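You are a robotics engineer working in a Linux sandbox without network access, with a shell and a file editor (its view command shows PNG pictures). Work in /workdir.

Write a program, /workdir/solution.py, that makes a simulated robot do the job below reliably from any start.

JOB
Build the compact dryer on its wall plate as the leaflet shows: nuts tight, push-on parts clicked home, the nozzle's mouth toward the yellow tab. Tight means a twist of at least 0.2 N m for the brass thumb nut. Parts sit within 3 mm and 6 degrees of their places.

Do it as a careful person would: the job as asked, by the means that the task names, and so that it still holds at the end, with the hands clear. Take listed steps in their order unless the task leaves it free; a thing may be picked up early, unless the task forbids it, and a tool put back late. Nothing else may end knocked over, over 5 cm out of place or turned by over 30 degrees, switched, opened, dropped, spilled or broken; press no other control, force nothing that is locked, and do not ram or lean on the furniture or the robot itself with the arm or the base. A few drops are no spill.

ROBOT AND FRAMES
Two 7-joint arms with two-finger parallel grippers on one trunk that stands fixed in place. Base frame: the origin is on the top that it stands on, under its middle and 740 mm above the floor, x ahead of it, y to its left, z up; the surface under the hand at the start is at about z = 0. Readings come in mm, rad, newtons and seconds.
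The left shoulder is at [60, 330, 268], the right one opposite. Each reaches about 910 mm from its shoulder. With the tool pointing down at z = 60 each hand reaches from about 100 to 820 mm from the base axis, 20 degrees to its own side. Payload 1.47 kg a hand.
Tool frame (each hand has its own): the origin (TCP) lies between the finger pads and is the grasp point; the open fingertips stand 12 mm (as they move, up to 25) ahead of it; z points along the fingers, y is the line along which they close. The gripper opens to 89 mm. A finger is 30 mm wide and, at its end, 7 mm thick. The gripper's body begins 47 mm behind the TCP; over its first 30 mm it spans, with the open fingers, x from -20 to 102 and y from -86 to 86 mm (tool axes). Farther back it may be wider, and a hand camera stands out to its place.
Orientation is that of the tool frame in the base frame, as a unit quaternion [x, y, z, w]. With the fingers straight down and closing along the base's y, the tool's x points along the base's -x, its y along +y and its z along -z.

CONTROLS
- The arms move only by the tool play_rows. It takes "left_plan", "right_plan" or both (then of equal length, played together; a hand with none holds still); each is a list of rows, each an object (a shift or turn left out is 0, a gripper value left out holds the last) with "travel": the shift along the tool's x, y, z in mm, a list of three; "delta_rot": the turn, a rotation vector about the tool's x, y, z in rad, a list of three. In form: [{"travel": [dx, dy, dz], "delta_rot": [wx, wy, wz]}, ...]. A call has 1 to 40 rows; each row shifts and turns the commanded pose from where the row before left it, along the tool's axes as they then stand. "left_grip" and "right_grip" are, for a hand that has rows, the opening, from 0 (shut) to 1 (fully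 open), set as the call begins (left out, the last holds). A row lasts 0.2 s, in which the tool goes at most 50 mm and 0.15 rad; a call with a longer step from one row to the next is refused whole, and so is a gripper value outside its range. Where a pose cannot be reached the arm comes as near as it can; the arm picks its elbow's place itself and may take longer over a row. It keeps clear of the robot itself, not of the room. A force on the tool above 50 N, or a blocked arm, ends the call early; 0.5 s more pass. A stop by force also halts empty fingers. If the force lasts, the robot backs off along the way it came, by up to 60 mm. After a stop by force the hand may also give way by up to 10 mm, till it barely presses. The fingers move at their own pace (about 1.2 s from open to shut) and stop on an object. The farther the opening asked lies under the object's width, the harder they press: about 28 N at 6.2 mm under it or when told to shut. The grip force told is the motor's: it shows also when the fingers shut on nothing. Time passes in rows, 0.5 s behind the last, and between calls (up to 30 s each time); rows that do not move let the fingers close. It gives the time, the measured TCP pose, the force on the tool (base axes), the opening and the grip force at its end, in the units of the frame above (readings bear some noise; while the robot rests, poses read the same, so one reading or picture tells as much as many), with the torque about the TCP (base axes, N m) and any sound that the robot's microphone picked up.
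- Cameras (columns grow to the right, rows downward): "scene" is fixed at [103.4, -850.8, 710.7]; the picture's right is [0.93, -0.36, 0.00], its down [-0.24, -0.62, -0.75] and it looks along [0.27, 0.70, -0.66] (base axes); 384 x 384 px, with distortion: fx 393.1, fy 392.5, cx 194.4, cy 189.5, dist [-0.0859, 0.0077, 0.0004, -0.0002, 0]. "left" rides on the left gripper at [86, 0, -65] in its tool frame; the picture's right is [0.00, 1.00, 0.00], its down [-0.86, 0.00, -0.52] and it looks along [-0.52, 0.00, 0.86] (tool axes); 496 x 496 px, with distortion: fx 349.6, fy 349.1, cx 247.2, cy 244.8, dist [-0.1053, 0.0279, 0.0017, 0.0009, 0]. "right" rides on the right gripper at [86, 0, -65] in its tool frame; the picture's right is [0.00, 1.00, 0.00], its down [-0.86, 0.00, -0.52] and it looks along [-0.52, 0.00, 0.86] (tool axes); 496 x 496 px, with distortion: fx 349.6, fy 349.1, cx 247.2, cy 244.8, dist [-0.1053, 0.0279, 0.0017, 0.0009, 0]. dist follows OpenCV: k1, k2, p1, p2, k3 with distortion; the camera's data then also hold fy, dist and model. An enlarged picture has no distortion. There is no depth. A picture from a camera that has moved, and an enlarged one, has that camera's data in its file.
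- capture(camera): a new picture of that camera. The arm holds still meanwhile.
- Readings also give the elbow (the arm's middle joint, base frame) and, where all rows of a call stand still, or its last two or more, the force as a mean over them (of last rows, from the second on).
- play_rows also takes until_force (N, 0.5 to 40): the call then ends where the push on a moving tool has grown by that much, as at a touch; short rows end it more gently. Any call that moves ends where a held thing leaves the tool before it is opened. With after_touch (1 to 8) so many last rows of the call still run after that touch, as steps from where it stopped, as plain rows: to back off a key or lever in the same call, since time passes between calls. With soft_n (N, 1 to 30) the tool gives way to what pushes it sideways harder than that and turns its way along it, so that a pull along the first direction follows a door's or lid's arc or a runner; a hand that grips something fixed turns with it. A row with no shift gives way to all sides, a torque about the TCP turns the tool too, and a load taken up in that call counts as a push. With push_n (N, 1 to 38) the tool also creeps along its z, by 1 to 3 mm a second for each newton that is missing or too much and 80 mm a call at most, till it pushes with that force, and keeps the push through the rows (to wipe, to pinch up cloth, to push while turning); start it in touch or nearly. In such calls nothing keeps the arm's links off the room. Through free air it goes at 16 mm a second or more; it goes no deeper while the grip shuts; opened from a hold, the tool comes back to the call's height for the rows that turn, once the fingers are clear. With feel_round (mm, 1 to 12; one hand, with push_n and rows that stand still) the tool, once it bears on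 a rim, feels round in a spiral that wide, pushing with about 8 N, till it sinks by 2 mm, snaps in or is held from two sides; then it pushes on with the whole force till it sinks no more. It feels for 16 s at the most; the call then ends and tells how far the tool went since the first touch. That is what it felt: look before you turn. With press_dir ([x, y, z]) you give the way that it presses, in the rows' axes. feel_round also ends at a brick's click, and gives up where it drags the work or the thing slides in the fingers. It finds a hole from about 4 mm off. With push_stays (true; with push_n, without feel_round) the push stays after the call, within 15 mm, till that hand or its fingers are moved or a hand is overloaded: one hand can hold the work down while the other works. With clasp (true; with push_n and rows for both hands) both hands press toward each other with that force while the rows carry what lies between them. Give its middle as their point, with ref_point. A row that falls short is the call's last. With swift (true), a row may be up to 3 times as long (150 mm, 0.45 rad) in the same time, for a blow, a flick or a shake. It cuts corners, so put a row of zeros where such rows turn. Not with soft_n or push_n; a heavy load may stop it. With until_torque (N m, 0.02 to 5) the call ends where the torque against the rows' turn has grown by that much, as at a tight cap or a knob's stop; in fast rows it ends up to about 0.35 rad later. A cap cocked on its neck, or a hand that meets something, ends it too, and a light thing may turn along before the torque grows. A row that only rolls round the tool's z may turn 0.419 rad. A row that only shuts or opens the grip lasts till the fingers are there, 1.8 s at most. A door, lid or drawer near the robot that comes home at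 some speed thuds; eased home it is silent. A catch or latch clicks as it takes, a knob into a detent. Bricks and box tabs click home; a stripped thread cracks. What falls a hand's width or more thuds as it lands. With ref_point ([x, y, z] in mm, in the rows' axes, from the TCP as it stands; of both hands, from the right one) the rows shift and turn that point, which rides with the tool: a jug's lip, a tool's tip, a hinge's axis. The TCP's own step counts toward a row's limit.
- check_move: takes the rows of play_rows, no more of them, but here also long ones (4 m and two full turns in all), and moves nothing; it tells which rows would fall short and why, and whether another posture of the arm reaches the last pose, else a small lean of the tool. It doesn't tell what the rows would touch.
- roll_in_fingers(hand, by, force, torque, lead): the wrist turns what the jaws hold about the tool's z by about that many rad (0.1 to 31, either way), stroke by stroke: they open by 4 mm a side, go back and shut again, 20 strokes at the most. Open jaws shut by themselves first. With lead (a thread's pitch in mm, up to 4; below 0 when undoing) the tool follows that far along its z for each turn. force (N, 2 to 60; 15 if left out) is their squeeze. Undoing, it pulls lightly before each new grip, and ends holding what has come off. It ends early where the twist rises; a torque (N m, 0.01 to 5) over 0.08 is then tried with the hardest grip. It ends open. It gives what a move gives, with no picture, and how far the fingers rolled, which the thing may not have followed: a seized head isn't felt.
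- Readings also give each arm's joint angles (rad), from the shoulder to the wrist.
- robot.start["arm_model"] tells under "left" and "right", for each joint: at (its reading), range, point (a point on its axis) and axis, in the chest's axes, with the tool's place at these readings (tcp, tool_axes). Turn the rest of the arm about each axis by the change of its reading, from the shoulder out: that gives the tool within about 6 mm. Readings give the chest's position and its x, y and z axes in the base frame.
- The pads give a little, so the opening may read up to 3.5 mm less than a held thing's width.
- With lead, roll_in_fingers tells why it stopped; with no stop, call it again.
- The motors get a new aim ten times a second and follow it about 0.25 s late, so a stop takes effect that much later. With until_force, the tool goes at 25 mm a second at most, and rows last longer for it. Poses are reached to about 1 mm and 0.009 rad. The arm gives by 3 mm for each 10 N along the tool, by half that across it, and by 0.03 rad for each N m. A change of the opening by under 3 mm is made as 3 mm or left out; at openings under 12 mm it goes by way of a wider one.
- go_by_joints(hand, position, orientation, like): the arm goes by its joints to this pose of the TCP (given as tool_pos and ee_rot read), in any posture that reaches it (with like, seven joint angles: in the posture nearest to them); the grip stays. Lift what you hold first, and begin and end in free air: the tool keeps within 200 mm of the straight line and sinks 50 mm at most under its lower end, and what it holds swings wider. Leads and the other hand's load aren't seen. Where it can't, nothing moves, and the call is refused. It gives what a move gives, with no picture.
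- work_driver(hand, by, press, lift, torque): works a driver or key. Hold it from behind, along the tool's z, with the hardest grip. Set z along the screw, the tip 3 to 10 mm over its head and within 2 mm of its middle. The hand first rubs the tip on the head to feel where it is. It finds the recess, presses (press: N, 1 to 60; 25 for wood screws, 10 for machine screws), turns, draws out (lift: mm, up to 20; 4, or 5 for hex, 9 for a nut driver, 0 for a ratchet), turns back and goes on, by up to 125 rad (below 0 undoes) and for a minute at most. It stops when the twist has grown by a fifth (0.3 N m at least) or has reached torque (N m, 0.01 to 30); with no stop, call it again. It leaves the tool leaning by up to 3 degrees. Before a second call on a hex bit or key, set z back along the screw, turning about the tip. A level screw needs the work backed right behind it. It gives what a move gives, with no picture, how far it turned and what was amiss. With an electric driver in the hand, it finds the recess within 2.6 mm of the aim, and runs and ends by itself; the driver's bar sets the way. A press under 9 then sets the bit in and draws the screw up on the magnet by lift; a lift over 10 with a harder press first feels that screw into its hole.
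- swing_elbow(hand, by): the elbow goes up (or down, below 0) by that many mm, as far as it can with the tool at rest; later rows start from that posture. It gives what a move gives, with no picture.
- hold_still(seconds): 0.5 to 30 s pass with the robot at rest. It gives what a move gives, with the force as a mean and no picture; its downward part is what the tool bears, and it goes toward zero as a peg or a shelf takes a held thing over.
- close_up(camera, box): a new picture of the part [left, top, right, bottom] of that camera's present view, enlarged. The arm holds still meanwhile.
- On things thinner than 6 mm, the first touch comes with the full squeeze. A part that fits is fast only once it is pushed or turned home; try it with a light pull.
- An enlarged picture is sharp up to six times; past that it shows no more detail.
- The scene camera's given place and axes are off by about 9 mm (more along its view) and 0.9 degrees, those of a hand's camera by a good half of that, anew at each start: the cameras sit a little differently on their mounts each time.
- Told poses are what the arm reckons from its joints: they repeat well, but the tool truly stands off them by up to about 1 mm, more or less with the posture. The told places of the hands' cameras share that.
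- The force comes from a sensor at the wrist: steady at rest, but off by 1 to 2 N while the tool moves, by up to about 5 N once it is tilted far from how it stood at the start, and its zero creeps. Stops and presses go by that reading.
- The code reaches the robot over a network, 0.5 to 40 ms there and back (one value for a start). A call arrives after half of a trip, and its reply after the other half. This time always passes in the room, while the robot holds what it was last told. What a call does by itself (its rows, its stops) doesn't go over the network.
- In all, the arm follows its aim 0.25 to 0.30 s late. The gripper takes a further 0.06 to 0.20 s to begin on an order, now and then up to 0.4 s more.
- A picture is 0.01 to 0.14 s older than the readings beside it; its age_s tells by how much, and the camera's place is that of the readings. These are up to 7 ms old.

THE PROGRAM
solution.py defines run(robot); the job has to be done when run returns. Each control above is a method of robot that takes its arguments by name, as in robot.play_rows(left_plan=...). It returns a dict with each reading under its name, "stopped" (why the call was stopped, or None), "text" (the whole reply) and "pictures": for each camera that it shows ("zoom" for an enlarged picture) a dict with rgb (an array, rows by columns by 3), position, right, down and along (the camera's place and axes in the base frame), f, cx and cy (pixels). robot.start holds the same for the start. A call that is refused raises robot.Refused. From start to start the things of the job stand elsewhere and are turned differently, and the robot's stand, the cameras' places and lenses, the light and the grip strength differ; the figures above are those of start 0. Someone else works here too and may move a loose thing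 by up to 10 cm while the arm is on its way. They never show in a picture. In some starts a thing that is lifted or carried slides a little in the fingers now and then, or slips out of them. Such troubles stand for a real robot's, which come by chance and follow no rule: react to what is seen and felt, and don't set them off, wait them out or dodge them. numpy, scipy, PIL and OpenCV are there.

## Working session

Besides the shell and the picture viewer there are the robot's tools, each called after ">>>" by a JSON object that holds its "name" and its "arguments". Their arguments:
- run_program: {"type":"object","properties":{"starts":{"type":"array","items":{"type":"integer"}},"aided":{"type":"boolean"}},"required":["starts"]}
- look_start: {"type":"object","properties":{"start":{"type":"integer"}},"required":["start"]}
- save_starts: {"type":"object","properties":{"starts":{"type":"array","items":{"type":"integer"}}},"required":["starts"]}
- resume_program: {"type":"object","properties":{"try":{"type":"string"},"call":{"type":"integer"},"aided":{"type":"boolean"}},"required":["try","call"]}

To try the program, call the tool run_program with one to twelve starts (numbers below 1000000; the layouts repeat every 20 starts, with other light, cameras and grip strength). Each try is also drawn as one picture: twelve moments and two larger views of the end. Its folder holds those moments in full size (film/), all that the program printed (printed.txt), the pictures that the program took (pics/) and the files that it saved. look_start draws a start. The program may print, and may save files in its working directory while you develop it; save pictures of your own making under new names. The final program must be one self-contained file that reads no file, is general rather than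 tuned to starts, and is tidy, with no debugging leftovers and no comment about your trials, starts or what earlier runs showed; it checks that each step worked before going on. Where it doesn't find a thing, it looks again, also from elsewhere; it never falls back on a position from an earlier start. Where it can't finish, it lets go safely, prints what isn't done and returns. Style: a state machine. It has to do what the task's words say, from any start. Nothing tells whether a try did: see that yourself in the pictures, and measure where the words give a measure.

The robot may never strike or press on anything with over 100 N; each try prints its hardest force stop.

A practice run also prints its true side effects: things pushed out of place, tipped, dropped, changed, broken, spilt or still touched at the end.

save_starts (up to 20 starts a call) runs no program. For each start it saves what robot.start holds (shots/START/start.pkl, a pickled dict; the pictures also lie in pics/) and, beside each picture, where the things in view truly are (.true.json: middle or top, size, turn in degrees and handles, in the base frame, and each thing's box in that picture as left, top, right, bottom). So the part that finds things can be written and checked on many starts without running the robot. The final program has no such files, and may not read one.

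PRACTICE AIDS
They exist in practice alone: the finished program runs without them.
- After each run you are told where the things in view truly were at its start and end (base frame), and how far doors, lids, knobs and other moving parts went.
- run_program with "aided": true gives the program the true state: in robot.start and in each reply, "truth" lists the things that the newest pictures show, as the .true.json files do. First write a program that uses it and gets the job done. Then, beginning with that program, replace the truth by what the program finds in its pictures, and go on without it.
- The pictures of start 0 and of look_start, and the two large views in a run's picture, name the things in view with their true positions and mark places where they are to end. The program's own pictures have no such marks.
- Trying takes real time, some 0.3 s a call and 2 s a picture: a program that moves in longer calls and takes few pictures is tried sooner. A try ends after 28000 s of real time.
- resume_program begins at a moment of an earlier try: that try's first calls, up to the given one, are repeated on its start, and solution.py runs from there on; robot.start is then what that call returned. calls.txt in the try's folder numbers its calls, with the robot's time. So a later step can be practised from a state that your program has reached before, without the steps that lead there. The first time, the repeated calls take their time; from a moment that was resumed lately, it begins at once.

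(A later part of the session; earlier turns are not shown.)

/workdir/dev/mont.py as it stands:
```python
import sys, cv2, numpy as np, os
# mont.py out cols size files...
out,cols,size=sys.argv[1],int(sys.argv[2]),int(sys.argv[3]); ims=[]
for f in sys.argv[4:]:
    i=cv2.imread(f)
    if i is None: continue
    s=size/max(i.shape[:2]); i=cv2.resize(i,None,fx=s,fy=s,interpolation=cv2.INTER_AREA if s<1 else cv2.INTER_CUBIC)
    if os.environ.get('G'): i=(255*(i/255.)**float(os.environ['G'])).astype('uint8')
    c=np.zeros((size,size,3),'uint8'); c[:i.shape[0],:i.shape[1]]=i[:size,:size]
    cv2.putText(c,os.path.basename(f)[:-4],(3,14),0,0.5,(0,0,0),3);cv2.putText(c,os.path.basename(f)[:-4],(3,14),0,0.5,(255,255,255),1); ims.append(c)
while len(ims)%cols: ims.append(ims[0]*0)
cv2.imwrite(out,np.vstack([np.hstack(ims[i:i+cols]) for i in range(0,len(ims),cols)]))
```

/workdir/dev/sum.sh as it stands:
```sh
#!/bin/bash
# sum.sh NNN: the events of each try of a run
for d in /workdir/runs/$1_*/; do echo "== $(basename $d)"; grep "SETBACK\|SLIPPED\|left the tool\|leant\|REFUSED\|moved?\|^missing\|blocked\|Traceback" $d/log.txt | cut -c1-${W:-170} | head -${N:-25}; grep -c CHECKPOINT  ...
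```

>>> {"name": "run_program", "arguments": {"starts": [130,131,132,133,134,135,136,137,138,139]}}

```text
start 130: the program ran to its end; ended at 1283 s after 637 calls; force stops 0; side effects: none; picture: runs/039_start130/film.png
truly, at the start (base frame, mm): white capacitor middle [207.0, -59.0, 26.0], turned -94.0 degrees; fan motor middle [272.0, -219.0, 27.0], turned 77.0 degrees; black fan housing middle [467.0, -335.0, 30.0], turned 171.0 degrees; blue timer middle [142.0, -36.0, 14.0], turned -175.0 degrees; green terminal block middle [198.0, 96.0, 8.0], turned 35.0 degrees; red fuse carrier middle [371.0, 255.0, 7.0], turned 109.0 degrees; orange fan middle [327.0, -344.0, 11.0], turned -118.0 degrees; brass thumb nut middle [127.0, 102.0, 10.0], turned -147.0 degrees; brass thumb nut middle [337.0, -73.0, 10.0], turned -32.0 degrees; yellow air filter middle [370.0, -164.0, 9.0], turned -131.0 degrees; brown heater middle [442.0, 337.0, 20.0], turned 177.0 degrees; white dryer cover middle [419.0, 505.0, 56.0], turned -82.0 degrees; air nozzle middle [177.0, 407.0, 21.0], turned 91.0 degrees; teal button cap middle [232.0, 313.0, 10.0], turned -25.0 degrees; dryer leaflet middle [620.0, 52.0, 133.0], turned -90.0 degrees; dryer wall plate middle [357.0, 90.0, 41.0], turned -90.0 degrees
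truly, at the end (base frame, mm): white dryer cover middle [365.0, 90.0, 60.0], turned -90.0 degrees; air nozzle middle [312.0, 90.0, 122.0], turned -91.0 degrees; teal button cap middle [318.0, 148.0, 111.0], turned -87.0 degrees; white valve head middle [415.0, 640.0, 26.0], turned -90.0 degrees; white valve head middle [415.0, 690.0, 26.0], turned -90.0 degrees; blue valve knob middle [330.0, 659.0, 8.0], turned -90.0 degrees; white valve head middle [415.0, 740.0, 26.0], turned -90.0 degrees; blue valve knob middle [330.0, 727.0, 8.0], turned -90.0 degrees; orange flow limiter middle [255.0, 640.0, 9.0], turned -90.0 degrees; green flow limiter middle [255.0, 690.0, 9.0], turned -90.0 degrees; white valve head middle [415.0, 790.0, 26.0], turned -90.0 degrees; orange flow limiter middle [255.0, 740.0, 9.0], turned -90.0 degrees; blue valve knob middle [330.0, 795.0, 8.0], turned -90.0 degrees
The dryer is built.

start 131: the program ran to its end; ended at 1305 s after 621 calls; force stops 0; side effects: none; picture: runs/039_start131/film.png
truly, at the start (base frame, mm): fan motor middle [428.0, -504.0, 27.0], turned 51.0 degrees; black fan housing middle [480.0, -228.0, 30.0], turned -87.0 degrees; blue timer middle [346.0, -171.0, 14.0], turned -24.0 degrees; green terminal block middle [273.0, -172.0, 8.0], turned 26.0 degrees; red fuse carrier middle [266.0, 169.0, 7.0], turned 168.0 degrees; orange fan middle [426.0, -404.0, 11.0], turned 81.0 degrees; brass thumb nut middle [305.0, -294.0, 10.0], turned 87.0 degrees; brass thumb nut middle [204.0, -153.0, 10.0], turned -71.0 degrees; yellow air filter middle [225.0, -289.0, 9.0], turned -143.0 degrees; brown heater middle [500.0, 25.0, 20.0], turned -63.0 degrees; white dryer cover middle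 [516.0, 317.0, 56.0], turned 157.0 degrees; air nozzle middle [136.0, 229.0, 21.0], turned 168.0 degrees; teal button cap middle [412.0, 134.0, 10.0], turned 108.0 degrees; dryer wall plate middle [357.0, -10.0, 41.0], turned -90.0 degrees; dryer leaflet middle [644.0, -51.0, 133.0], turned -91.0 degrees
truly, at the end (base frame, mm): white dryer cover middle [365.0, -9.0, 60.0], turned -90.0 degrees; air nozzle middle [312.0, -9.0, 122.0], turned -90.0 degrees; teal button cap middle [317.0, 49.0, 111.0], turned 74.0 degrees
The dryer is built.

start 132: the program ran to its end; ended at 1310 s after 670 calls; force stops 0; side effects: none; picture: runs/039_start132/film.png
truly, at the start (base frame, mm): white capacitor middle [308.0, -292.0, 26.0], turned 127.0 degrees; fan motor middle [407.0, -177.0, 27.0], turned 112.0 degrees; black fan housing middle [444.0, -294.0, 30.0], turned -94.0 degrees; blue timer middle [374.0, -452.0, 14.0], turned -153.0 degrees; green terminal block middle [550.0, -321.0, 8.0], turned 20.0 degrees; red fuse carrier middle [498.0, 198.0, 7.0], turned 98.0 degrees; orange fan middle [267.0, -203.0, 11.0], turned -40.0 degrees; brass thumb nut middle [218.0, -398.0, 10.0], turned -154.0 degrees; brass thumb nut middle [618.0, -290.0, 10.0], turned -7.0 degrees; yellow air filter middle [294.0, -468.0, 9.0], turned -4.0 degrees; brown heater middle [307.0, 175.0, 20.0], turned 114.0 degrees; white dryer cover middle [514.0, 340.0, 56.0], turned -13.0 degrees; air nozzle middle [161.0, 200.0, 21.0], turned -167.0 degrees; teal button cap middle [492.0, 133.0, 10.0], turned 10.0 degrees; dryer wall plate middle [357.0, -10.0, 41.0], turned -90.0 degrees; dryer leaflet middle [634.0, -20.0, 133.0], turned -92.0 degrees
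truly, at the end (base frame, mm): white dryer cover middle [366.0, -9.0, 60.0], turned -90.0 degrees; air nozzle middle [313.0, -9.0, 121.0], turned -89.0 degrees; teal button cap middle [317.0, 49.0, 111.0], turned -91.0 degrees; white valve head middle [415.0, 640.0, 26.0], turned -90.0 degrees; white valve head middle [415.0, 690.0, 26.0], turned -90.0 degrees; white valve head middle [415.0, 590.0, 26.0], turned -90.0 degrees; blue valve knob middle [330.0, 627.0, 8.0], turned -90.0 degrees; blue valve knob middle [330.0, 695.0, 8.0], turned -90.0 degrees; orange flow limiter middle [255.0, 640.0, 9.0], turned -90.0 degrees; white valve head middle [415.0, 540.0, 26.0], turned -90.0 degrees; blue valve knob middle [330.0, 559.0, 8.0], turned -90.0 degrees; green flow limiter middle [255.0, 590.0, 9.0], turned -90.0 degrees; orange flow limiter middle [255.0, 540.0, 9.0], turned -90.0 degrees
The dryer is built.

start 133: the program ran to its end; ended at 1330 s after 675 calls; force stops 0; side effects: none; picture: runs/039_start133/film.png
truly, at the start (base frame, mm): white capacitor middle [419.0, -230.0, 26.0], turned 106.0 degrees; fan motor middle [60.0, -118.0, 27.0], turned -154.0 degrees; black fan housing middle [433.0, -112.0, 30.0], turned -121.0 degrees; blue timer middle [380.0, -338.0, 14.0], turned 164.0 degrees; green terminal block middle [293.0, -46.0, 8.0], turned 141.0 degrees; orange fan middle [469.0, 23.0, 11.0], turned 106.0 degrees; brass thumb nut middle [497.0, -238.0, 10.0], turned 77.0 degrees; yellow air filter middle [307.0, -140.0, 9.0], turned -11.0 degrees; brown heater middle [266.0, 374.0, 20.0], turned -14.0 degrees; white dryer cover middle [409.0, 534.0, 56.0], turned -7.0 degrees; air nozzle middle [421.0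, 370.0, 21.0], turned 151.0 degrees; dryer wall plate middle [357.0, 190.0, 41.0], turned -90.0 degrees; dryer leaflet middle [635.0, 112.0, 133.0], turned -89.0 degrees
truly, at the end (base frame, mm): white dryer cover middle [365.0, 190.0, 60.0], turned -90.0 degrees; air nozzle middle [312.0, 190.0, 122.0], turned -89.0 degrees; teal button cap middle [317.0, 248.0, 111.0], turned -163.0 degrees
The dryer is built.

start 134: the program ran to its end; ended at 1310 s after 644 calls; force stops 0; side effects: none; picture: runs/039_start134/film.png
truly, at the start (base frame, mm): white capacitor middle [314.0, -144.0, 26.0], turned 64.0 degrees; fan motor middle [283.0, -78.0, 27.0], turned -5.0 degrees; black fan housing middle [528.0, -344.0, 30.0], turned 174.0 degrees; blue timer middle [378.0, -83.0, 14.0], turned -164.0 degrees; green terminal block middle [467.0, -52.0, 8.0], turned -51.0 degrees; red fuse carrier middle [159.0, 278.0, 7.0], turned -88.0 degrees; orange fan middle [412.0, -168.0, 11.0], turned 0.0 degrees; brass thumb nut middle [194.0, 64.0, 10.0], turned -74.0 degrees; brass thumb nut middle [387.0, -266.0, 10.0], turned -117.0 degrees; brown heater middle [305.0, 254.0, 20.0], turned -4.0 degrees; white dryer cover middle [295.0, 463.0, 56.0], turned 169.0 degrees; air nozzle middle [156.0, 203.0, 21.0], turned -43.0 degrees; teal button cap middle [500.0, 38.0, 10.0], turned -128.0 degrees; dryer leaflet middle [639.0, 40.0, 133.0], turned -90.0 degrees; dryer wall plate middle [357.0, 90.0, 41.0], turned -90.0 degrees
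truly, at the end (base frame, mm): white dryer cover middle [365.0, 91.0, 60.0], turned -90.0 degrees; air nozzle middle [312.0, 90.0, 122.0], turned -89.0 degrees; teal button cap middle [317.0, 148.0, 111.0], turned -87.0 degrees; white valve head middle [415.0, 640.0, 26.0], turned -90.0 degrees; blue valve knob middle [330.0, 659.0, 8.0], turned -90.0 degrees; orange flow limiter middle [255.0, 640.0, 9.0], turned -90.0 degrees
The dryer is built.

start 135: the program ran to its end; ended at 1349 s after 652 calls; force stops 0; side effects: none; picture: runs/039_start135/film.png
truly, at the start (base frame, mm): white capacitor middle [292.0, -126.0, 26.0], turned -80.0 degrees; fan motor middle [305.0, -314.0, 27.0], turned -116.0 degrees; black fan housing middle [585.0, -296.0, 30.0], turned -154.0 degrees; blue timer middle [461.0, -113.0, 14.0], turned -5.0 degrees; green terminal block middle [88.0, -224.0, 8.0], turned 137.0 degrees; red fuse carrier middle [203.0, 26.0, 7.0], turned 91.0 degrees; orange fan middle [120.0, -3.0, 11.0], turned -131.0 degrees; brass thumb nut middle [121.0, 68.0, 10.0], turned 95.0 degrees; brass thumb nut middle [217.0, -136.0, 10.0], turned 110.0 degrees; yellow air filter middle [290.0, -197.0, 9.0], turned -170.0 degrees; brown heater middle [163.0, 210.0, 20.0], turned 102.0 degrees; white dryer cover middle [516.0, 459.0, 56.0], turned -42.0 degrees; air nozzle middle [221.0, 376.0, 21.0], turned -142.0 degrees; teal button cap middle [490.0, -50.0, 10.0], turned 104.0 degrees; dryer wall plate middle [357.0, 90.0, 41.0], turned -90.0 degrees; dryer leaflet middle [639.0, 40.0, 133.0], turned -90.0 degrees
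truly, at the end (base frame, mm): white dryer cover middle [365.0, 90.0, 60.0], turned -90.0 degrees; air nozzle middle [312.0, 90.0, 121.0], turned -89.0 degrees; teal button cap middle [317.0, 148.0, 111.0], turned 87.0 degrees; white valve head middle [415.0, 640.0, 26.0], turned -90.0 degrees; orange flow limiter middle [255.0, 640.0, 9.0], turned -90.0 degrees; green flow limiter middle [255.0, 690.0, 9.0], turned -90.0 degrees; orange flow limiter middle [255.0, 740.0, 9.0], turned -90.0 degrees
The dryer is built.

start 136: the program ran to its end; ended at 1328 s after 632 calls; force stops 0; side effects: none; picture: runs/039_start136/film.png
truly, at the start (base frame, mm): white capacitor middle [259.0, -246.0, 26.0], turned 97.0 degrees; black fan housing middle [468.0, -194.0, 30.0], turned -93.0 degrees; blue timer middle [444.0, -87.0, 14.0], turned -74.0 degrees; green terminal block middle [254.0, -181.0, 8.0], turned 143.0 degrees; red fuse carrier middle [242.0, 439.0, 7.0], turned -120.0 degrees; orange fan middle [348.0, -120.0, 11.0], turned 34.0 degrees; brass thumb nut middle [348.0, -316.0, 10.0], turned 121.0 degrees; brass thumb nut middle [229.0, -68.0, 10.0], turned -67.0 degrees; yellow air filter middle [427.0, -389.0, 9.0], turned -131.0 degrees; brown heater middle [307.0, 287.0, 20.0], turned 76.0 degrees; white dryer cover middle [493.0, 431.0, 56.0], turned -83.0 degrees; air nozzle middle [156.0, 139.0, 21.0], turned 166.0 degrees; teal button cap middle [430.0, 259.0, 10.0], turned -72.0 degrees; dryer wall plate middle [357.0, 90.0, 41.0], turned -90.0 degrees; dryer leaflet middle [647.0, -43.0, 133.0], turned -91.0 degrees
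truly, at the end (base frame, mm): white dryer cover middle [365.0, 91.0, 60.0], turned -90.0 degrees; air nozzle middle [312.0, 91.0, 121.0], turned -89.0 degrees; teal button cap middle [317.0, 149.0, 111.0], turned -178.0 degrees; white valve head middle [415.0, 640.0, 26.0], turned -90.0 degrees; white valve head middle [415.0, 690.0, 26.0], turned -90.0 degrees; orange flow limiter middle [255.0, 640.0, 9.0], turned -90.0 degrees; green flow limiter middle [255.0, 690.0, 9.0], turned -90.0 degrees; orange flow limiter middle [255.0, 740.0, 9.0], turned -90.0 degrees
The dryer is built.

start 137: the program ran to its end; ended at 1520 s after 740 calls; force stops 0; side effects: none; picture: runs/039_start137/film.png
truly, at the start (base frame, mm): white capacitor middle [452.0, 52.0, 26.0], turned 157.0 degrees; fan motor middle [67.0, -171.0, 27.0], turned -142.0 degrees; black fan housing middle [397.0, -189.0, 30.0], turned -99.0 degrees; blue timer middle [368.0, -60.0, 14.0], turned -141.0 degrees; green terminal block middle [87.0, -66.0, 8.0], turned -142.0 degrees; red fuse carrier middle [166.0, 411.0, 7.0], turned 16.0 degrees; orange fan middle [167.0, -253.0, 11.0], turned -137.0 degrees; brass thumb nut middle [144.0, 76.0, 10.0], turned 101.0 degrees; brass thumb nut middle [84.0, -247.0, 10.0], turned -34.0 degrees; yellow air filter middle [479.0, -346.0, 9.0], turned -22.0 degrees; brown heater middle [411.0, 320.0, 20.0], turned -128.0 degrees; white dryer cover middle [404.0, 508.0, 56.0], turned 177.0 degrees; air nozzle middle [301.0, 300.0, 21.0], turned 79.0 degrees; teal button cap middle [164.0, 162.0, 10.0], turned -5.0 degrees; dryer leaflet middle [589.0, 40.0, 133.0], turned -90.0 degrees; dryer wall plate middle [307.0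, 90.0, 41.0], turned -90.0 degrees
truly, at the end (base frame, mm): white dryer cover middle [315.0, 90.0, 60.0], turned -90.0 degrees; air nozzle middle [262.0, 89.0, 122.0], turned -90.0 degrees; teal button cap middle [267.0, 148.0, 111.0], turned 124.0 degrees; white valve head middle [365.0, 640.0, 26.0], turned -90.0 degrees; white valve head middle [365.0, 690.0, 26.0], turned -90.0 degrees; white valve head middle [365.0, 740.0, 26.0], turned -90.0 degrees; blue valve knob middle [280.0, 659.0, 8.0], turned -90.0 degrees; white valve head middle [365.0, 790.0, 26.0], turned -90.0 degrees; blue valve knob middle [280.0, 727.0, 8.0], turned -90.0 degrees; orange flow limiter middle [205.0, 640.0, 9.0], turned -90.0 degrees; green flow limiter middle [205.0, 690.0, 9.0], turned -90.0 degrees; blue valve knob middle [280.0, 795.0, 8.0], turned -90.0 degrees; blue valve knob middle [450.0, 760.0, 8.0], turned -90.0 degrees
The dryer is built.

start 138: the program ran to its end; ended at 1476 s after 715 calls; force stops 0; side effects: none; picture: runs/039_start138/film.png
truly, at the start (base frame, mm): white capacitor middle [88.0, 6.0, 26.0], turned 53.0 degrees; fan motor middle [239.0, -189.0, 27.0], turned 1.0 degrees; black fan housing middle [375.0, -268.0, 30.0], turned -53.0 degrees; blue timer middle [437.0, -112.0, 21.0], turned -98.0 degrees; green terminal block middle [453.0, 27.0, 8.0], turned 47.0 degrees; red fuse carrier middle [167.0, 111.0, 7.0], turned -113.0 degrees; orange fan middle [218.0, -326.0, 11.0], turned -137.0 degrees; brass thumb nut middle [66.0, -215.0, 10.0], turned -18.0 degrees; brass thumb nut middle [274.0, -127.0, 10.0], turned -162.0 degrees; yellow air filter middle [551.0, -346.0, 9.0], turned 172.0 degrees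; brown heater middle [534.0, 242.0, 20.0], turned 168.0 degrees; white dryer cover middle [351.0, 425.0, 56.0], turned -5.0 degrees; teal button cap middle [350.0, 240.0, 10.0], turned -4.0 degrees; dryer leaflet middle [591.0, -25.0, 133.0], turned -91.0 degrees; dryer wall plate middle [307.0, 40.0, 41.0], turned -90.0 degrees
truly, at the end (base frame, mm): white dryer cover middle [316.0, 40.0, 60.0], turned -90.0 degrees; air nozzle middle [263.0, 40.0, 121.0], turned -91.0 degrees; teal button cap middle [267.0, 98.0, 111.0], turned -47.0 degrees; white valve head middle [365.0, 590.0, 26.0], turned -90.0 degrees; blue valve knob middle [280.0, 609.0, 8.0], turned -90.0 degrees; green flow limiter middle [205.0, 640.0, 9.0], turned -90.0 degrees; orange flow limiter middle [205.0, 590.0, 9.0], turned -90.0 degrees
The dryer is built.

start 139: the program ran to its end; ended at 1762 s after 913 calls; force stops 0; side effects: none; picture: runs/039_start139/film.png
truly, at the start (base frame, mm): white capacitor middle [331.0, -255.0, 26.0], turned -74.0 degrees; fan motor middle [216.0, -246.0, 27.0], turned -31.0 degrees; black fan housing middle [520.0, -415.0, 30.0], turned 177.0 degrees; blue timer middle [258.0, 143.0, 14.0], turned 170.0 degrees; green terminal block middle [28.0, -251.0, 8.0], turned -27.0 degrees; red fuse carrier middle [230.0, 243.0, 7.0], turned -148.0 degrees; orange fan middle [352.0, -390.0, 11.0], turned -138.0 degrees; brass thumb nut middle [191.0, -151.0, 10.0], turned -74.0 degrees; brass thumb nut middle [443.0, -282.0, 10.0], turned 32.0 degrees; brown heater middle [431.0, 122.0, 20.0], turned 155.0 degrees; white dryer cover middle [490.0, 289.0, 56.0], turned 179.0 degrees; air nozzle middle [121.0, 47.0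, 21.0], turned -170.0 degrees; teal button cap middle [325.0, -175.0, 10.0], turned 169.0 degrees; dryer leaflet middle [593.0, -64.0, 133.0], turned -91.0 degrees; dryer wall plate middle [307.0, -10.0, 41.0], turned -90.0 degrees
truly, at the end (base frame, mm): white dryer cover middle [315.0, -9.0, 60.0], turned -89.0 degrees; air nozzle middle [262.0, -10.0, 121.0], turned -88.0 degrees; teal button cap middle [267.0, 48.0, 111.0], turned 9.0 degrees; white valve head middle [365.0, 540.0, 26.0], turned -90.0 degrees; orange flow limiter middle [205.0, 640.0, 9.0], turned -90.0 degrees; green flow limiter middle [205.0, 590.0, 9.0], turned -90.0 degrees
The dryer is built.
```

```bash
cd /workdir; cp solution.py dev/sol_039_dev.py; cp -r src dev/src_039; W=150 dev/sum.sh 039
```

```text
== 039_start130
missing []
SETBACK the capacitor is not where it was wall 404 cpu 48
SLIPPED
15
== 039_start131
missing []
15
== 039_start132
missing []
SLIPPED
  #260 t367.3 play r plan=10 [352.0, -176.8, 102.2] F [0.4, -0.7, -0.2] w 33.6 e562 stopped in row 6 (right hand): the held thing left the tool; the c
SETBACK the right arm did not get there: stopped in row 6 (right hand): the held thing left the tool; the commanded pose is now the measured one wall 
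SETBACK the cover is not where it was wall 1135 cpu 137
SLIPPED
SETBACK the right arm fell short wall 1243 cpu 156
15
== 039_start133
missing []
SLIPPED
15
== 039_start134
missing []
SETBACK the motor is not where it was wall 425 cpu 69
SLIPPED
SLIPPED
SLIPPED
15
== 039_start135
missing []
SLIPPED
SLIPPED
SLIPPED
15
== 039_start136
missing []
SLIPPED
SLIPPED
  #262 t404.1 play l plan=7 [400.6, 112.7, 87.2] F [-0.3, -0.3, 0.4] w 34.0 e560 J[-0.3  0.   0.8  2.5 -0.   0.7  0.1] stopped in row 7 (left hand): t
SETBACK the left arm did not get there: stopped in row 7 (left hand): the held thing left the tool; the commanded pose is now the measured one wall 39
SLIPPED
15
== 039_start137
missing []
SETBACK the fuse carrier has moved wall 155 cpu 27
SETBACK there is no way to carry the terminal block wall 294 cpu 45
SETBACK there is no way to carry the terminal block wall 298 cpu 46
SLIPPED
15
== 039_start138
missing []
SETBACK the fuse carrier has moved wall 165 cpu 27
SLIPPED
SLIPPED
15
== 039_start139
missing []
SETBACK there is no way to carry the terminal block wall 725 cpu 199
SETBACK the button cap is not home wall 1584 cpu 320
15
```

View /workdir/runs/039_start139/film.png

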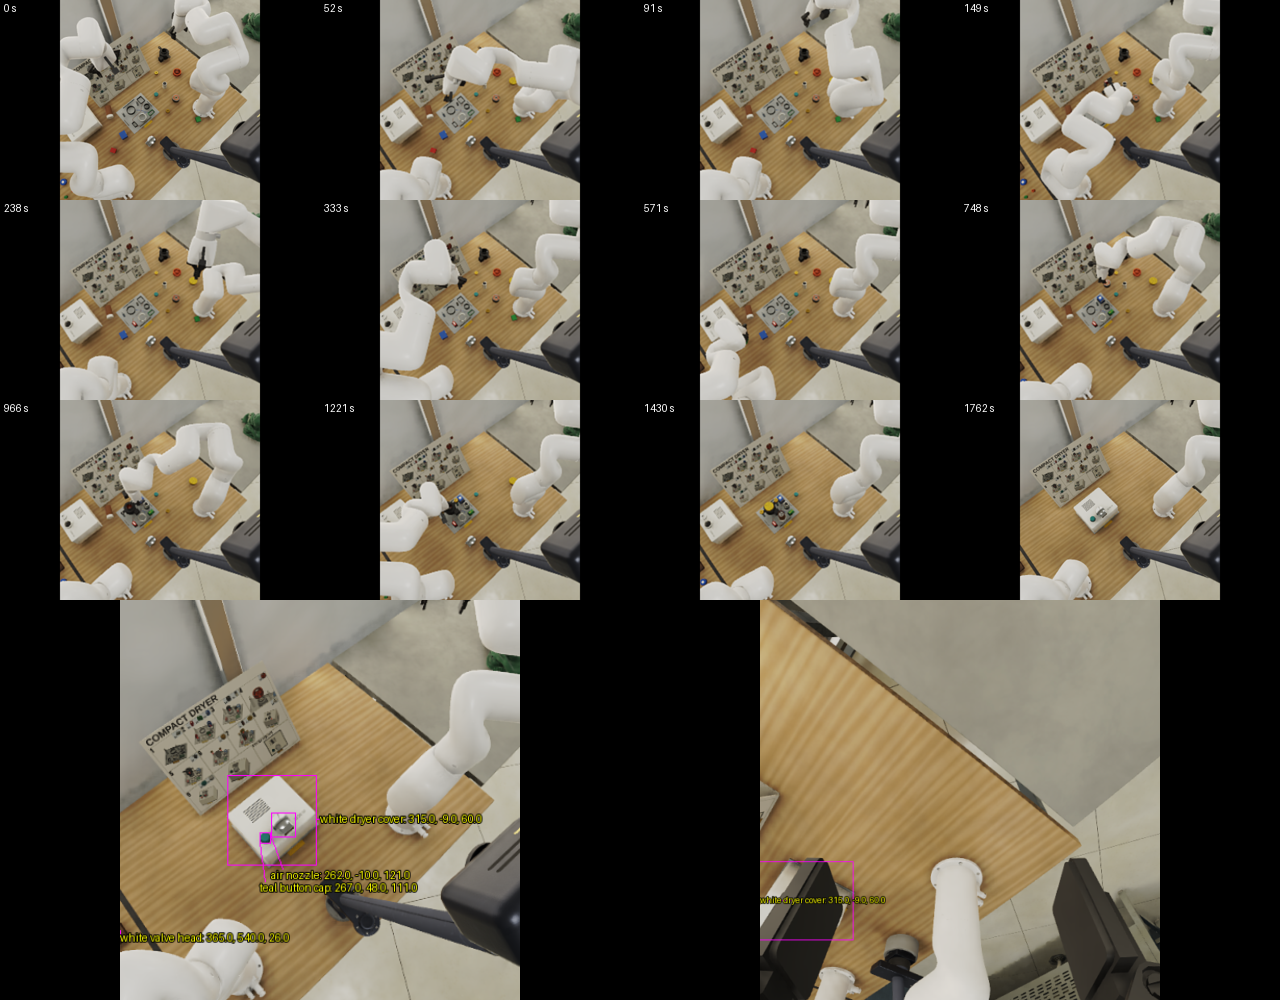

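```bash
cd /workdir; grep -n -B32 -A32 "SETBACK the button cap is not home" runs/039_start139/log.txt | grep -v "miss\|check:\|  ov\|^[0-9]*-base\|hold " | cut -d- -f2- | cut -c1-175 | tail -48
```

```text
  #761 t1504.2 play l plan=8 until_force=4 [267.0, 45.5, 141.5] F [-0.7, -0.3, -0.1] w 28.0 e552 J[ 0.1 -0.4  0.8  2.6  0.4  0.9 -0.4] stopped in row 5 (left hand): FORCE
touch 0 5.67 [-0.7 -0.3 -0.1] [ 0.02 -0.28]
  #762 t1507.5 play l plan=14 push_n=6 [266.9, 46.4, 140.1] F [-3.8, 3.7, 6.0] w 28.0 e553 J[ 0.1 -0.4  0.8  2.6  0.4  0.9 -0.4] 
  #763 t1508.5 play l plan=4 until_force=4 [266.8, 46.4, 140.4] F [-1.1, 0.1, 0.9] w 28.0 e552 J[ 0.1 -0.4  0.8  2.6  0.4  0.9 -0.4] stopped in row 2 (left hand): FORCE
touch 0.8 4.57 [-1.1  0.1  0.9] [-0.18  0.62]
STATE push button cap
  #764 t1510.2 play l plan=10 until_force=18 [266.8, 46.3, 140.4] F [-1.1, 0.1, 0.8] w 28.0 e553 J[ 0.1 -0.4  0.8  2.6  0.4  0.9 -0.4] stopped in row 6 (left hand): FORCE
pushed 4.57 [-1.1  0.1  0.8]
STATE release button cap
  #765 t1511.3 play l plan=2 grip=0.4 [266.9, 45.6, 140.5] F [-0.5, -0.6, -0.6] w 35.6 e552 J[ 0.1 -0.4  0.8  2.6  0.4  0.9 -0.4] 
  #766 t1512.4 play l plan=2 [267.2, 45.5, 185.4] F [-0.2, -0.8, -0.7] w 35.6 e546 J[ 0.1 -0.5  0.7  2.5  0.4  1.  -0.4] 
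STATE press button cap
  #767 t1513.1 play l plan=1 [266.1, 45.0, 166.5] F [-0.4, -0.9, -0.5] w 35.6 e549 J[ 0.1 -0.4  0.8  2.5  0.4  1.  -0.4] 
  #768 t1514.7 play l plan=2 grip=0.0 [265.8, 45.5, 166.4] F [-0.4, -0.8, -0.4] w 0.0 e548 J[ 0.1 -0.4  0.8  2.5  0.4  1.  -0.4] 
  #769 t1515.4 play l plan=1 [265.4, 45.5, 151.7] F [-0.5, -0.7, -0.6] w 0.0 e551 J[ 0.1 -0.4  0.8  2.6  0.4  0.9 -0.4] 
  #770 t1519.3 play l plan=17 until_force=33 [265.7, 45.3, 133.4] F [-5.1, 4.1, 12.9] w 0.0 e554 J[ 0.1 -0.4  0.8  2.6  0.4  0.8 -0.4] 
press 33 -13.07
  #771 t1520.1 play l plan=1 [265.9, 45.5, 152.5] F [-0.5, -1.1, -0.1] w 0.0 e551 J[ 0.1 -0.4  0.8  2.6  0.4  0.9 -0.4] 
  #772 t1524.0 play l plan=17 until_force=40 [265.8, 45.6, 133.5] F [-4.8, 4.2, 12.6] w 0.0 e554 J[ 0.1 -0.4  0.8  2.6  0.4  0.8 -0.4] 
press 40 -12.97
  #773 t1525.0 play l plan=2 [266.1, 46.1, 177.1] F [-0.1, -0.9, -0.8] w 0.0 e547 J[ 0.1 -0.5  0.8  2.5  0.4  1.  -0.4] 
STATE verify button cap
  #774 t1527.1 play l plan=2 grip=1.0 [266.2, 45.8, 176.9] F [-0.4, -0.7, -0.5] w 88.8 e547 J[ 0.1 -0.5  0.8  2.5  0.4  1.  -0.4] 
verify 0.33 [ 0.17 -0.47 -0.41] [-0.08  0.08  0.  ] loose 0.32 [ 0.46  1.97 -3.12] [ 4.81 -1.15  0.38] False
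1474:SETBACK the button cap is not home wall 1584 cpu 320
STATE recover button cap
STATE back_off button cap
  #777 t1528.5 play l plan=3 [265.7, 46.1, 242.3] F [-0.6, -0.8, -0.8] w 88.8 e540 
STATE survey button cap
  #779 t1530.4 play l plan=6 [242.7, 77.8, 420.6] F [-0.2, -0.2, 0.1] w 88.8 e455 
  #782 t1531.8 play l plan=4 [291.1, 21.9, 337.4] F [-0.3, -0.1, 0.0] w 88.8 e494 
  #785 t1534.0 play l plan=8 [281.5, -29.1, 332.7] F [-0.4, -0.5, -0.5] w 88.8 e547 
  #786 t1536.0 play l plan=7 [266.2, -73.5, 329.3] F [-0.3, -0.5, -0.7] w 88.8 e564 
  #789 t1539.0 play l plan=12 [331.0, -32.3, 329.3] F [-0.5, -0.5, -0.4] w 88.8 e564 
  #790 t1541.9 play l plan=12 [388.8, 19.1, 330.2] F [-0.5, -0.7, -0.6] w 88.8 e564 
HUNT 171 button cap [314.65 -10.69  25.  ] 125 3 TRUE []
hunted button cap 1.01 [280.34  71.65 112.19] [-0.69  0.53  0.49] False
  #793 t1564.7 play l plan=8 [314.4, 61.1, 309.6] F [-0.2, -0.7, -0.4] w 88.8 e523 
  #794 t1566.6 play l plan=7 [253.9, 102.9, 292.4] F [0.0, 0.0, -0.1] w 88.8 e432 
  #797 t1568.9 play l plan=8 [259.1, 70.5, 292.8] F [-0.2, -0.3, -0.1] w 88.8 e516 
  #798 t1570.8 play l plan=7 [260.2, 41.9, 293.3] F [-0.5, -0.6, -0.6] w 88.8 e554 
```

```bash
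cd /workdir; for s in 137 138; do grep -B9 "SETBACK the fuse carrier has moved" runs/039_start$s/log.txt | grep -v "miss" | cut -c1-175; done; grep -B8 -A8 "SETBACK the right arm fell short" runs/039_start132/log.txt | grep -v "miss" | cut -c1-230
```

```text
inspect 0.88 0.17
  ov029
shows fuse carrier 0.87 0.93 0.14 [166.13 410.58   7.04] 0.0
STATE grasp fuse carrier
  #100 t137.3 play l plan=1 grip=0.65 [157.6, 440.2, 64.5] F [0.5, -0.8, 0.8] w 58.0 e559 
  #101 t139.9 play l plan=10 until_force=6 [163.6, 418.1, 31.8] F [1.0, -0.5, 1.3] w 58.0 e563 
shows fuse carrier -0.14 0.07 0.0 [167.23 395.11   7.6 ] 0.0
  ov030
SETBACK the fuse carrier has moved wall 155 cpu 27
inspect 1.04 0.02
  ov030
shows fuse carrier 1.11 0.98 0.79 [166.9  111.01   7.03] 0.0
STATE grasp fuse carrier
  #113 t145.4 play r plan=1 grip=0.58 [181.2, 147.7, 65.5] F [0.1, 0.1, -0.1] w 52.1 e409 J[ 0.8  0.9  0.8  1.4 -0.4  1.7  0.4] 
  #114 t148.2 play r plan=11 until_force=6 [172.6, 125.6, 32.7] F [0.0, 0.2, -0.1] w 52.1 e411 J[ 0.7  0.9  0.8  1.5 -0.4  1.5  0.5] 
shows fuse carrier -0.08 0.12 0.0 [162.06  96.66   7.32] 0.0
  ov031
SETBACK the fuse carrier has moved wall 165 cpu 27
  #614 t1227.7 play r plan=1 grip=0.9 [165.7, 184.6, 75.6] F [0.5, -1.0, -0.9] w 80.0 e528 
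  #615 t1230.3 play r plan=10 until_force=6 [162.2, 194.5, 37.0] F [0.7, -0.7, -0.6] w 80.0 e509 
shows nozzle 1.53 0.86 0.88 [160.47 200.07  22.58] 1.0
grasp off 0.86 [ 1.52 -0.51 -1.66]
  #617 t1232.0 play r plan=2 grip=0.47 [162.1, 194.5, 37.1] F [0.4, -0.7, -0.5] w 53.2 e509 
STATE carry nozzle
  #619 t1234.1 play r plan=12 [168.7, 179.2, 125.8] F [1.1, -0.8, -1.4] w 53.2 e545 right hand out of reach, approached as far as the arm can: row 7 (row 7: the arm would meet the other arm; short by 19.0 mm and 0.0 rad)
SETBACK the right arm fell short wall 1243 cpu 156
STATE recover nozzle
  #620 t1235.0 play r plan=2 grip=0.47 [168.6, 179.1, 125.4] F [0.9, -0.7, -1.4] w 53.2 e545 
STATE step_aside nozzle
  #621 check: right hand would fall short: row 1, 2, 3, 4, 5, 6 (row 1: the arm would meet the other arm; short by 7.0 mm and 0.0 rad; another posture of the arm reaches the last pose)
  #622 check: right hand would fall short: row 1, 2, 3, 4, 5, 6 (row 1: the arm would meet the other arm; short by 8.0 mm and 0.0 rad; another posture of the arm reaches the last pose)
  #624 t1236.8 play r plan=6 [198.8, 161.4, 161.8] F [0.3, -0.8, -1.3] w 53.2 e554 
STATE carry nozzle
  #626 t1240.1 play r plan=13 [407.8, 7.0, 164.2] F [0.4, -0.6, -1.5] w 53.2 e560 
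```

```bash
cd /workdir; L=runs/039_start139/log.txt; awk 'NR>1415 && NR<1447' $L | grep -v "check:" | cut -c1-150; echo ...; awk 'NR>1474' $L | grep -A22 "STATE align button" | grep -v "check:\|miss" | cut -c1-150
```

```text
shows button cap 1.2 0.92 0.95 [ 323.77 -175.96   10.81] 1.0
grasp off 0.92 [ 0.11  0.17 -2.63]
  #751 t1495.1 play l plan=2 grip=0.18 [323.9, -175.8, 33.8] F [-0.3, -0.9, -0.6] w 28.0 e461 
STATE carry button cap
  #753 t1497.9 play l plan=10 [345.5, -82.9, 162.6] F [-0.6, -0.9, -0.8] w 28.0 e542 J[ 0.2  0.3  0.9  2.  -0.2  1.   0.2] 
  miss [-0.03 -0.07 -0.92] [-0.08 -0.12  0.22]
  #754 t1500.2 play l plan=9 [265.8, 47.0, 164.6] F [-0.5, -1.1, -1.0] w 28.0 e548 J[ 0.1 -0.4  0.8  2.5  0.4  1.  -0.4] 
  miss [ 0.04  0.13 -0.9 ] [0.18 0.13 0.15]
STATE align button cap
hold firm 0.89 [-0.01  0.74  0.08] [ 0.02  0.   -0.01]
hold loose 0.89 [-0.09  0.76  0.15] [-0.01 -0.03  0.03]
  ov160
base 0.74 [ 0.57 -0.76  1.6 ] 0.71 [314.7  -10.53   1.6 ]
  ov161
  ov162
  #757 t1501.4 play l plan=1 [266.4, 45.8, 147.5] F [0.1, -0.8, -0.6] w 28.0 e551 J[ 0.1 -0.4  0.8  2.6  0.4  0.9 -0.4] 
  miss [-0.26 -0.22 -0.37] [-0.01  0.02  0.12]
hold firm 0.91 [-0.28  0.25 -0.  ] [-0.01 -0.12  0.  ]
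hold loose 0.91 [-0.27  0.27 -0.02] [-0.08 -0.13 -0.17]
  ov163
base 0.79 [-0.13  0.03  1.52] 0.66 [314.57 -10.49   1.52]
  ov164
  ov165
  #760 t1502.7 play l plan=1 [267.0, 45.1, 147.9] F [-0.1, -0.8, -0.7] w 28.0 e551 J[ 0.1 -0.4  0.8  2.6  0.4  0.9 -0.4] 
  miss [ 0.03 -0.9   0.07] [0.07 0.05 0.26]
STATE insert button cap
  #761 t1504.2 play l plan=8 until_force=4 [267.0, 45.5, 141.5] F [-0.7, -0.3, -0.1] w 28.0 e552 J[ 0.1 -0.4  0.8  2.6  0.4  0.9 -0.4] stopped in row 
touch 0 5.67 [-0.7 -0.3 -0.1] [ 0.02 -0.28]
  #762 t1507.5 play l plan=14 push_n=6 [266.9, 46.4, 140.1] F [-3.8, 3.7, 6.0] w 28.0 e553 J[ 0.1 -0.4  0.8  2.6  0.4  0.9 -0.4] 
  #763 t1508.5 play l plan=4 until_force=4 [266.8, 46.4, 140.4] F [-1.1, 0.1, 0.9] w 28.0 e552 J[ 0.1 -0.4  0.8  2.6  0.4  0.9 -0.4] stopped in row 2 
touch 0.8 4.57 [-1.1  0.1  0.9] [-0.18  0.62]
...
STATE align button cap
hold firm 0.88 [ 0.37  0.9  -0.08] [ 0.02 -0.03 -0.  ]
hold loose 0.88 [ 0.47  0.93 -0.17] [-0.05  0.02 -0.  ]
  ov182
base 0.73 [0.79 0.13 1.43] 0.72 [314.83 -10.53   1.43]
  ov183
  ov184
  #843 t1656.2 play l plan=1 [267.6, 46.5, 150.2] F [-0.3, -0.6, -0.7] w 28.0 e563 
hold firm 0.9 [0.25 0.05 0.05] [0.01 0.05 0.  ]
hold loose 0.9 [0.14 0.05 0.14] [ 0.03 -0.    0.  ]
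  ov185
base 0.79 [-0.26 -0.06  1.67] 0.68 [314.57 -10.6    1.67]
  ov186
  ov187
  #846 t1657.5 play l plan=1 [267.5, 46.6, 150.3] F [-0.3, -0.7, -0.6] w 28.0 e562 
STATE insert button cap
  #847 t1659.1 play l plan=8 until_force=4 [267.1, 46.2, 142.7] F [-0.7, -0.4, 0.0] w 28.0 e563 stopped in row 6 (left hand): FORCE
touch 0 4.99 [-0.7 -0.4  0. ] [ 0.22 -0.19]
  #848 t1662.5 play l plan=14 push_n=6 [267.1, 46.6, 142.0] F [-3.8, 3.4, 5.8] w 28.0 e563 
  #849 t1663.5 play l plan=4 until_force=4 [267.0, 46.7, 142.1] F [-0.9, -0.3, 0.6] w 28.0 e563 stopped in row 2 (left hand): FORCE
touch 0.8 4.39 [-0.9 -0.3  0.6] [0.12 0.31]
```

```bash
cd /workdir; L=runs/039_start139/log.txt; awk 'NR>1474' $L | grep -A22 "STATE insert button" | grep -v "check:\|miss" | cut -c1-190 | sed -n 6,14p; echo; for d in runs/039_* runs/027_*; do awk '/STATE insert button/{f=1} /STATE verify button/{f=0} f && /^touch|^pushed|^press|snap/{ if ($0 ~ /snap/) printf "SNAP | "; else printf "%s | ", $0} END{print ""}' $d/log.txt | cut -c1-220; done; python3 dev/mont.py pics/a.png 3 420 runs/039_start139/ov/16[3-7]*.jpg runs/039_start139/ov/187*.jpg
```

```text
touch 0.8 4.39 [-0.9 -0.3  0.6] [0.12 0.31]
STATE push button cap
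  #850 t1665.1 play l plan=9 until_force=18 [267.1, 46.7, 142.1] F [-0.7, 0.1, 1.3] w 28.0 e563 stopped in row 6 (left hand): FORCE
pushed 4.39 [-0.7  0.1  1.3]
STATE release button cap
  #851 t1666.5 play l plan=2 grip=0.4 [267.7, 46.3, 141.9] F [-0.4, -0.8, -0.7] w 36.4 e563 
  #852 t1667.4 play l plan=2 [268.0, 46.4, 186.1] F [-0.2, -0.9, -0.5] w 36.4 e560 
STATE press button cap
  #853 t1668.1 play l plan=1 [265.8, 44.8, 166.8] F [-0.1, -0.7, -0.3] w 36.4 e561 

touch 0 4.77 [-0.9  0.5  1.6] [0.1  0.31] | touch 0.8 4.17 [-0.9  0.6  1.9] [-0.2   1.01] | SNAP | pushed -0.74 [-2.2  2.9  3.3] | 
touch 0 0.25 [-0.3 -0.5  0.5] [-0.08  0.52] | SNAP | pushed -0.95 [-0.2 -0.4  0.4] | 
touch 0 4.18 [ 0.  -0.7 -0.4] [0.23 0.15] | touch 0.8 0.28 [-0.1  0.5  0.3] [-0.07  0.45] | SNAP | pushed -1.22 [ 0.  -0.4 -0.5] | 
touch 0 6.12 [-0.7  0.1  2.4] [ 0.21 -0.72] | touch 0.8 4.82 [-0.7  0.5  2.7] [-0.49  0.48] | SNAP | pushed 0.03 [-1.7 -0.2 -7.7] | 
touch 0 0.64 [-0.1  0.7  1.2] [0.04 0.45] | SNAP | pushed -0.66 [-4.  -5.8 16.2] | 
touch 0 5.14 [0.1 0.6 0.6] [0.07 0.03] | SNAP | touch 0.8 -0.36 [ 1.8 -1.1 -9.4] [-0.83  1.13] | pushed -1.16 [-8.8  8.5  8. ] | 
touch 0 4.6 [-0.4  0.4  0.1] [0.22 0.29] | touch 0.8 4.2 [-0.8  0.5  0.8] [0.22 0.79] | SNAP | pushed -1.2 [-1.9  2.9  1.9] | 
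touch 0 4.94 [-1.9 -1.1  0.8] [0.29 0.2 ] | touch 0.8 4.55 [-2.3 -1.   1.5] [0.69 0.6 ] | pushed 4.55 [-2.  -0.4  1.8] | SNAP | press 33 -1.69 | 
touch 0 4.39 [-0.3 -0.9  0.2] [-0.08  0.7 ] | touch 0.8 4.19 [-0.2 -0.6  1.2] [-0.08  0.8 ] | pushed 4.19 [-0.3 -0.7  1.8] | SNAP | press 33 -2.15 | 
touch 0 5.67 [-0.7 -0.3 -0.1] [ 0.02 -0.28] | touch 0.8 4.57 [-1.1  0.1  0.9] [-0.18  0.62] | pushed 4.57 [-1.1  0.1  0.8] | press 33 -13.07 | press 40 -12.97 | touch 0 4.99 [-0.7 -0.4  0. ] [ 0.22 -0.19] | touch 0.8 4.3
touch 0 0.35 [ 0.5 -0.3 -0.2] [0.49 0.61] | SNAP | pushed -0.86 [ 0.5 -0.6  0.5] | 
touch 0 0.32 [-0.3 -0.8 -0.5] [0.08 0.14] | SNAP | pushed -0.88 [-0.2 -0.6 -0.5] | 
touch 0 4.84 [-2.3 -0.1  0.5] [0.18 0.52] | touch 0.8 4.44 [-1.9  0.2  1.1] [-0.22  0.32] | SNAP | pushed -0.76 [-1.7  2.9  1.7] | 
touch 0 5.01 [-0.6  0.1  0.5] [ 0.13 -0.03] | touch 0.8 4.11 [-1.   0.2  1.6] [-0.07  0.87] | pushed 4.01 [-1.3  0.6  2. ] | SNAP | press 33 -1.77 | 
touch 0 5.52 [-0.5  0.4  0.9] [ 0.14 -0.59] | touch 0.8 4.42 [-0.9  1.   1.7] [0.04 0.41] | pushed 4.42 [-1.   1.2  2.3] | SNAP | press 33 -2.11 | 
touch 0 5.55 [-0.1 -0.5  0.7] [-0.01 -0.41] | touch 0.8 4.25 [-0.5  0.   1.8] [-0.01  0.69] | pushed 4.05 [-0.9  0.1  2. ] | SNAP | press 33 -2.0 | 
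touch 0 5.23 [0.5 1.9 0.2] [ 0.12 -0.18] | touch 0.8 4.63 [0.5 1.8 1.2] [0.22 0.62] | pushed 4.43 [0.1 2.1 1.2] | SNAP | press 33 -1.84 | 
touch 0 5.02 [0.  0.9 1.1] [0.41 0.13] | SNAP | touch 0.8 -0.88 [ 0.4  3.3 -0.4] [-0.49  1.43] | pushed -0.88 [-0.8  4.3  2.4] | 
```

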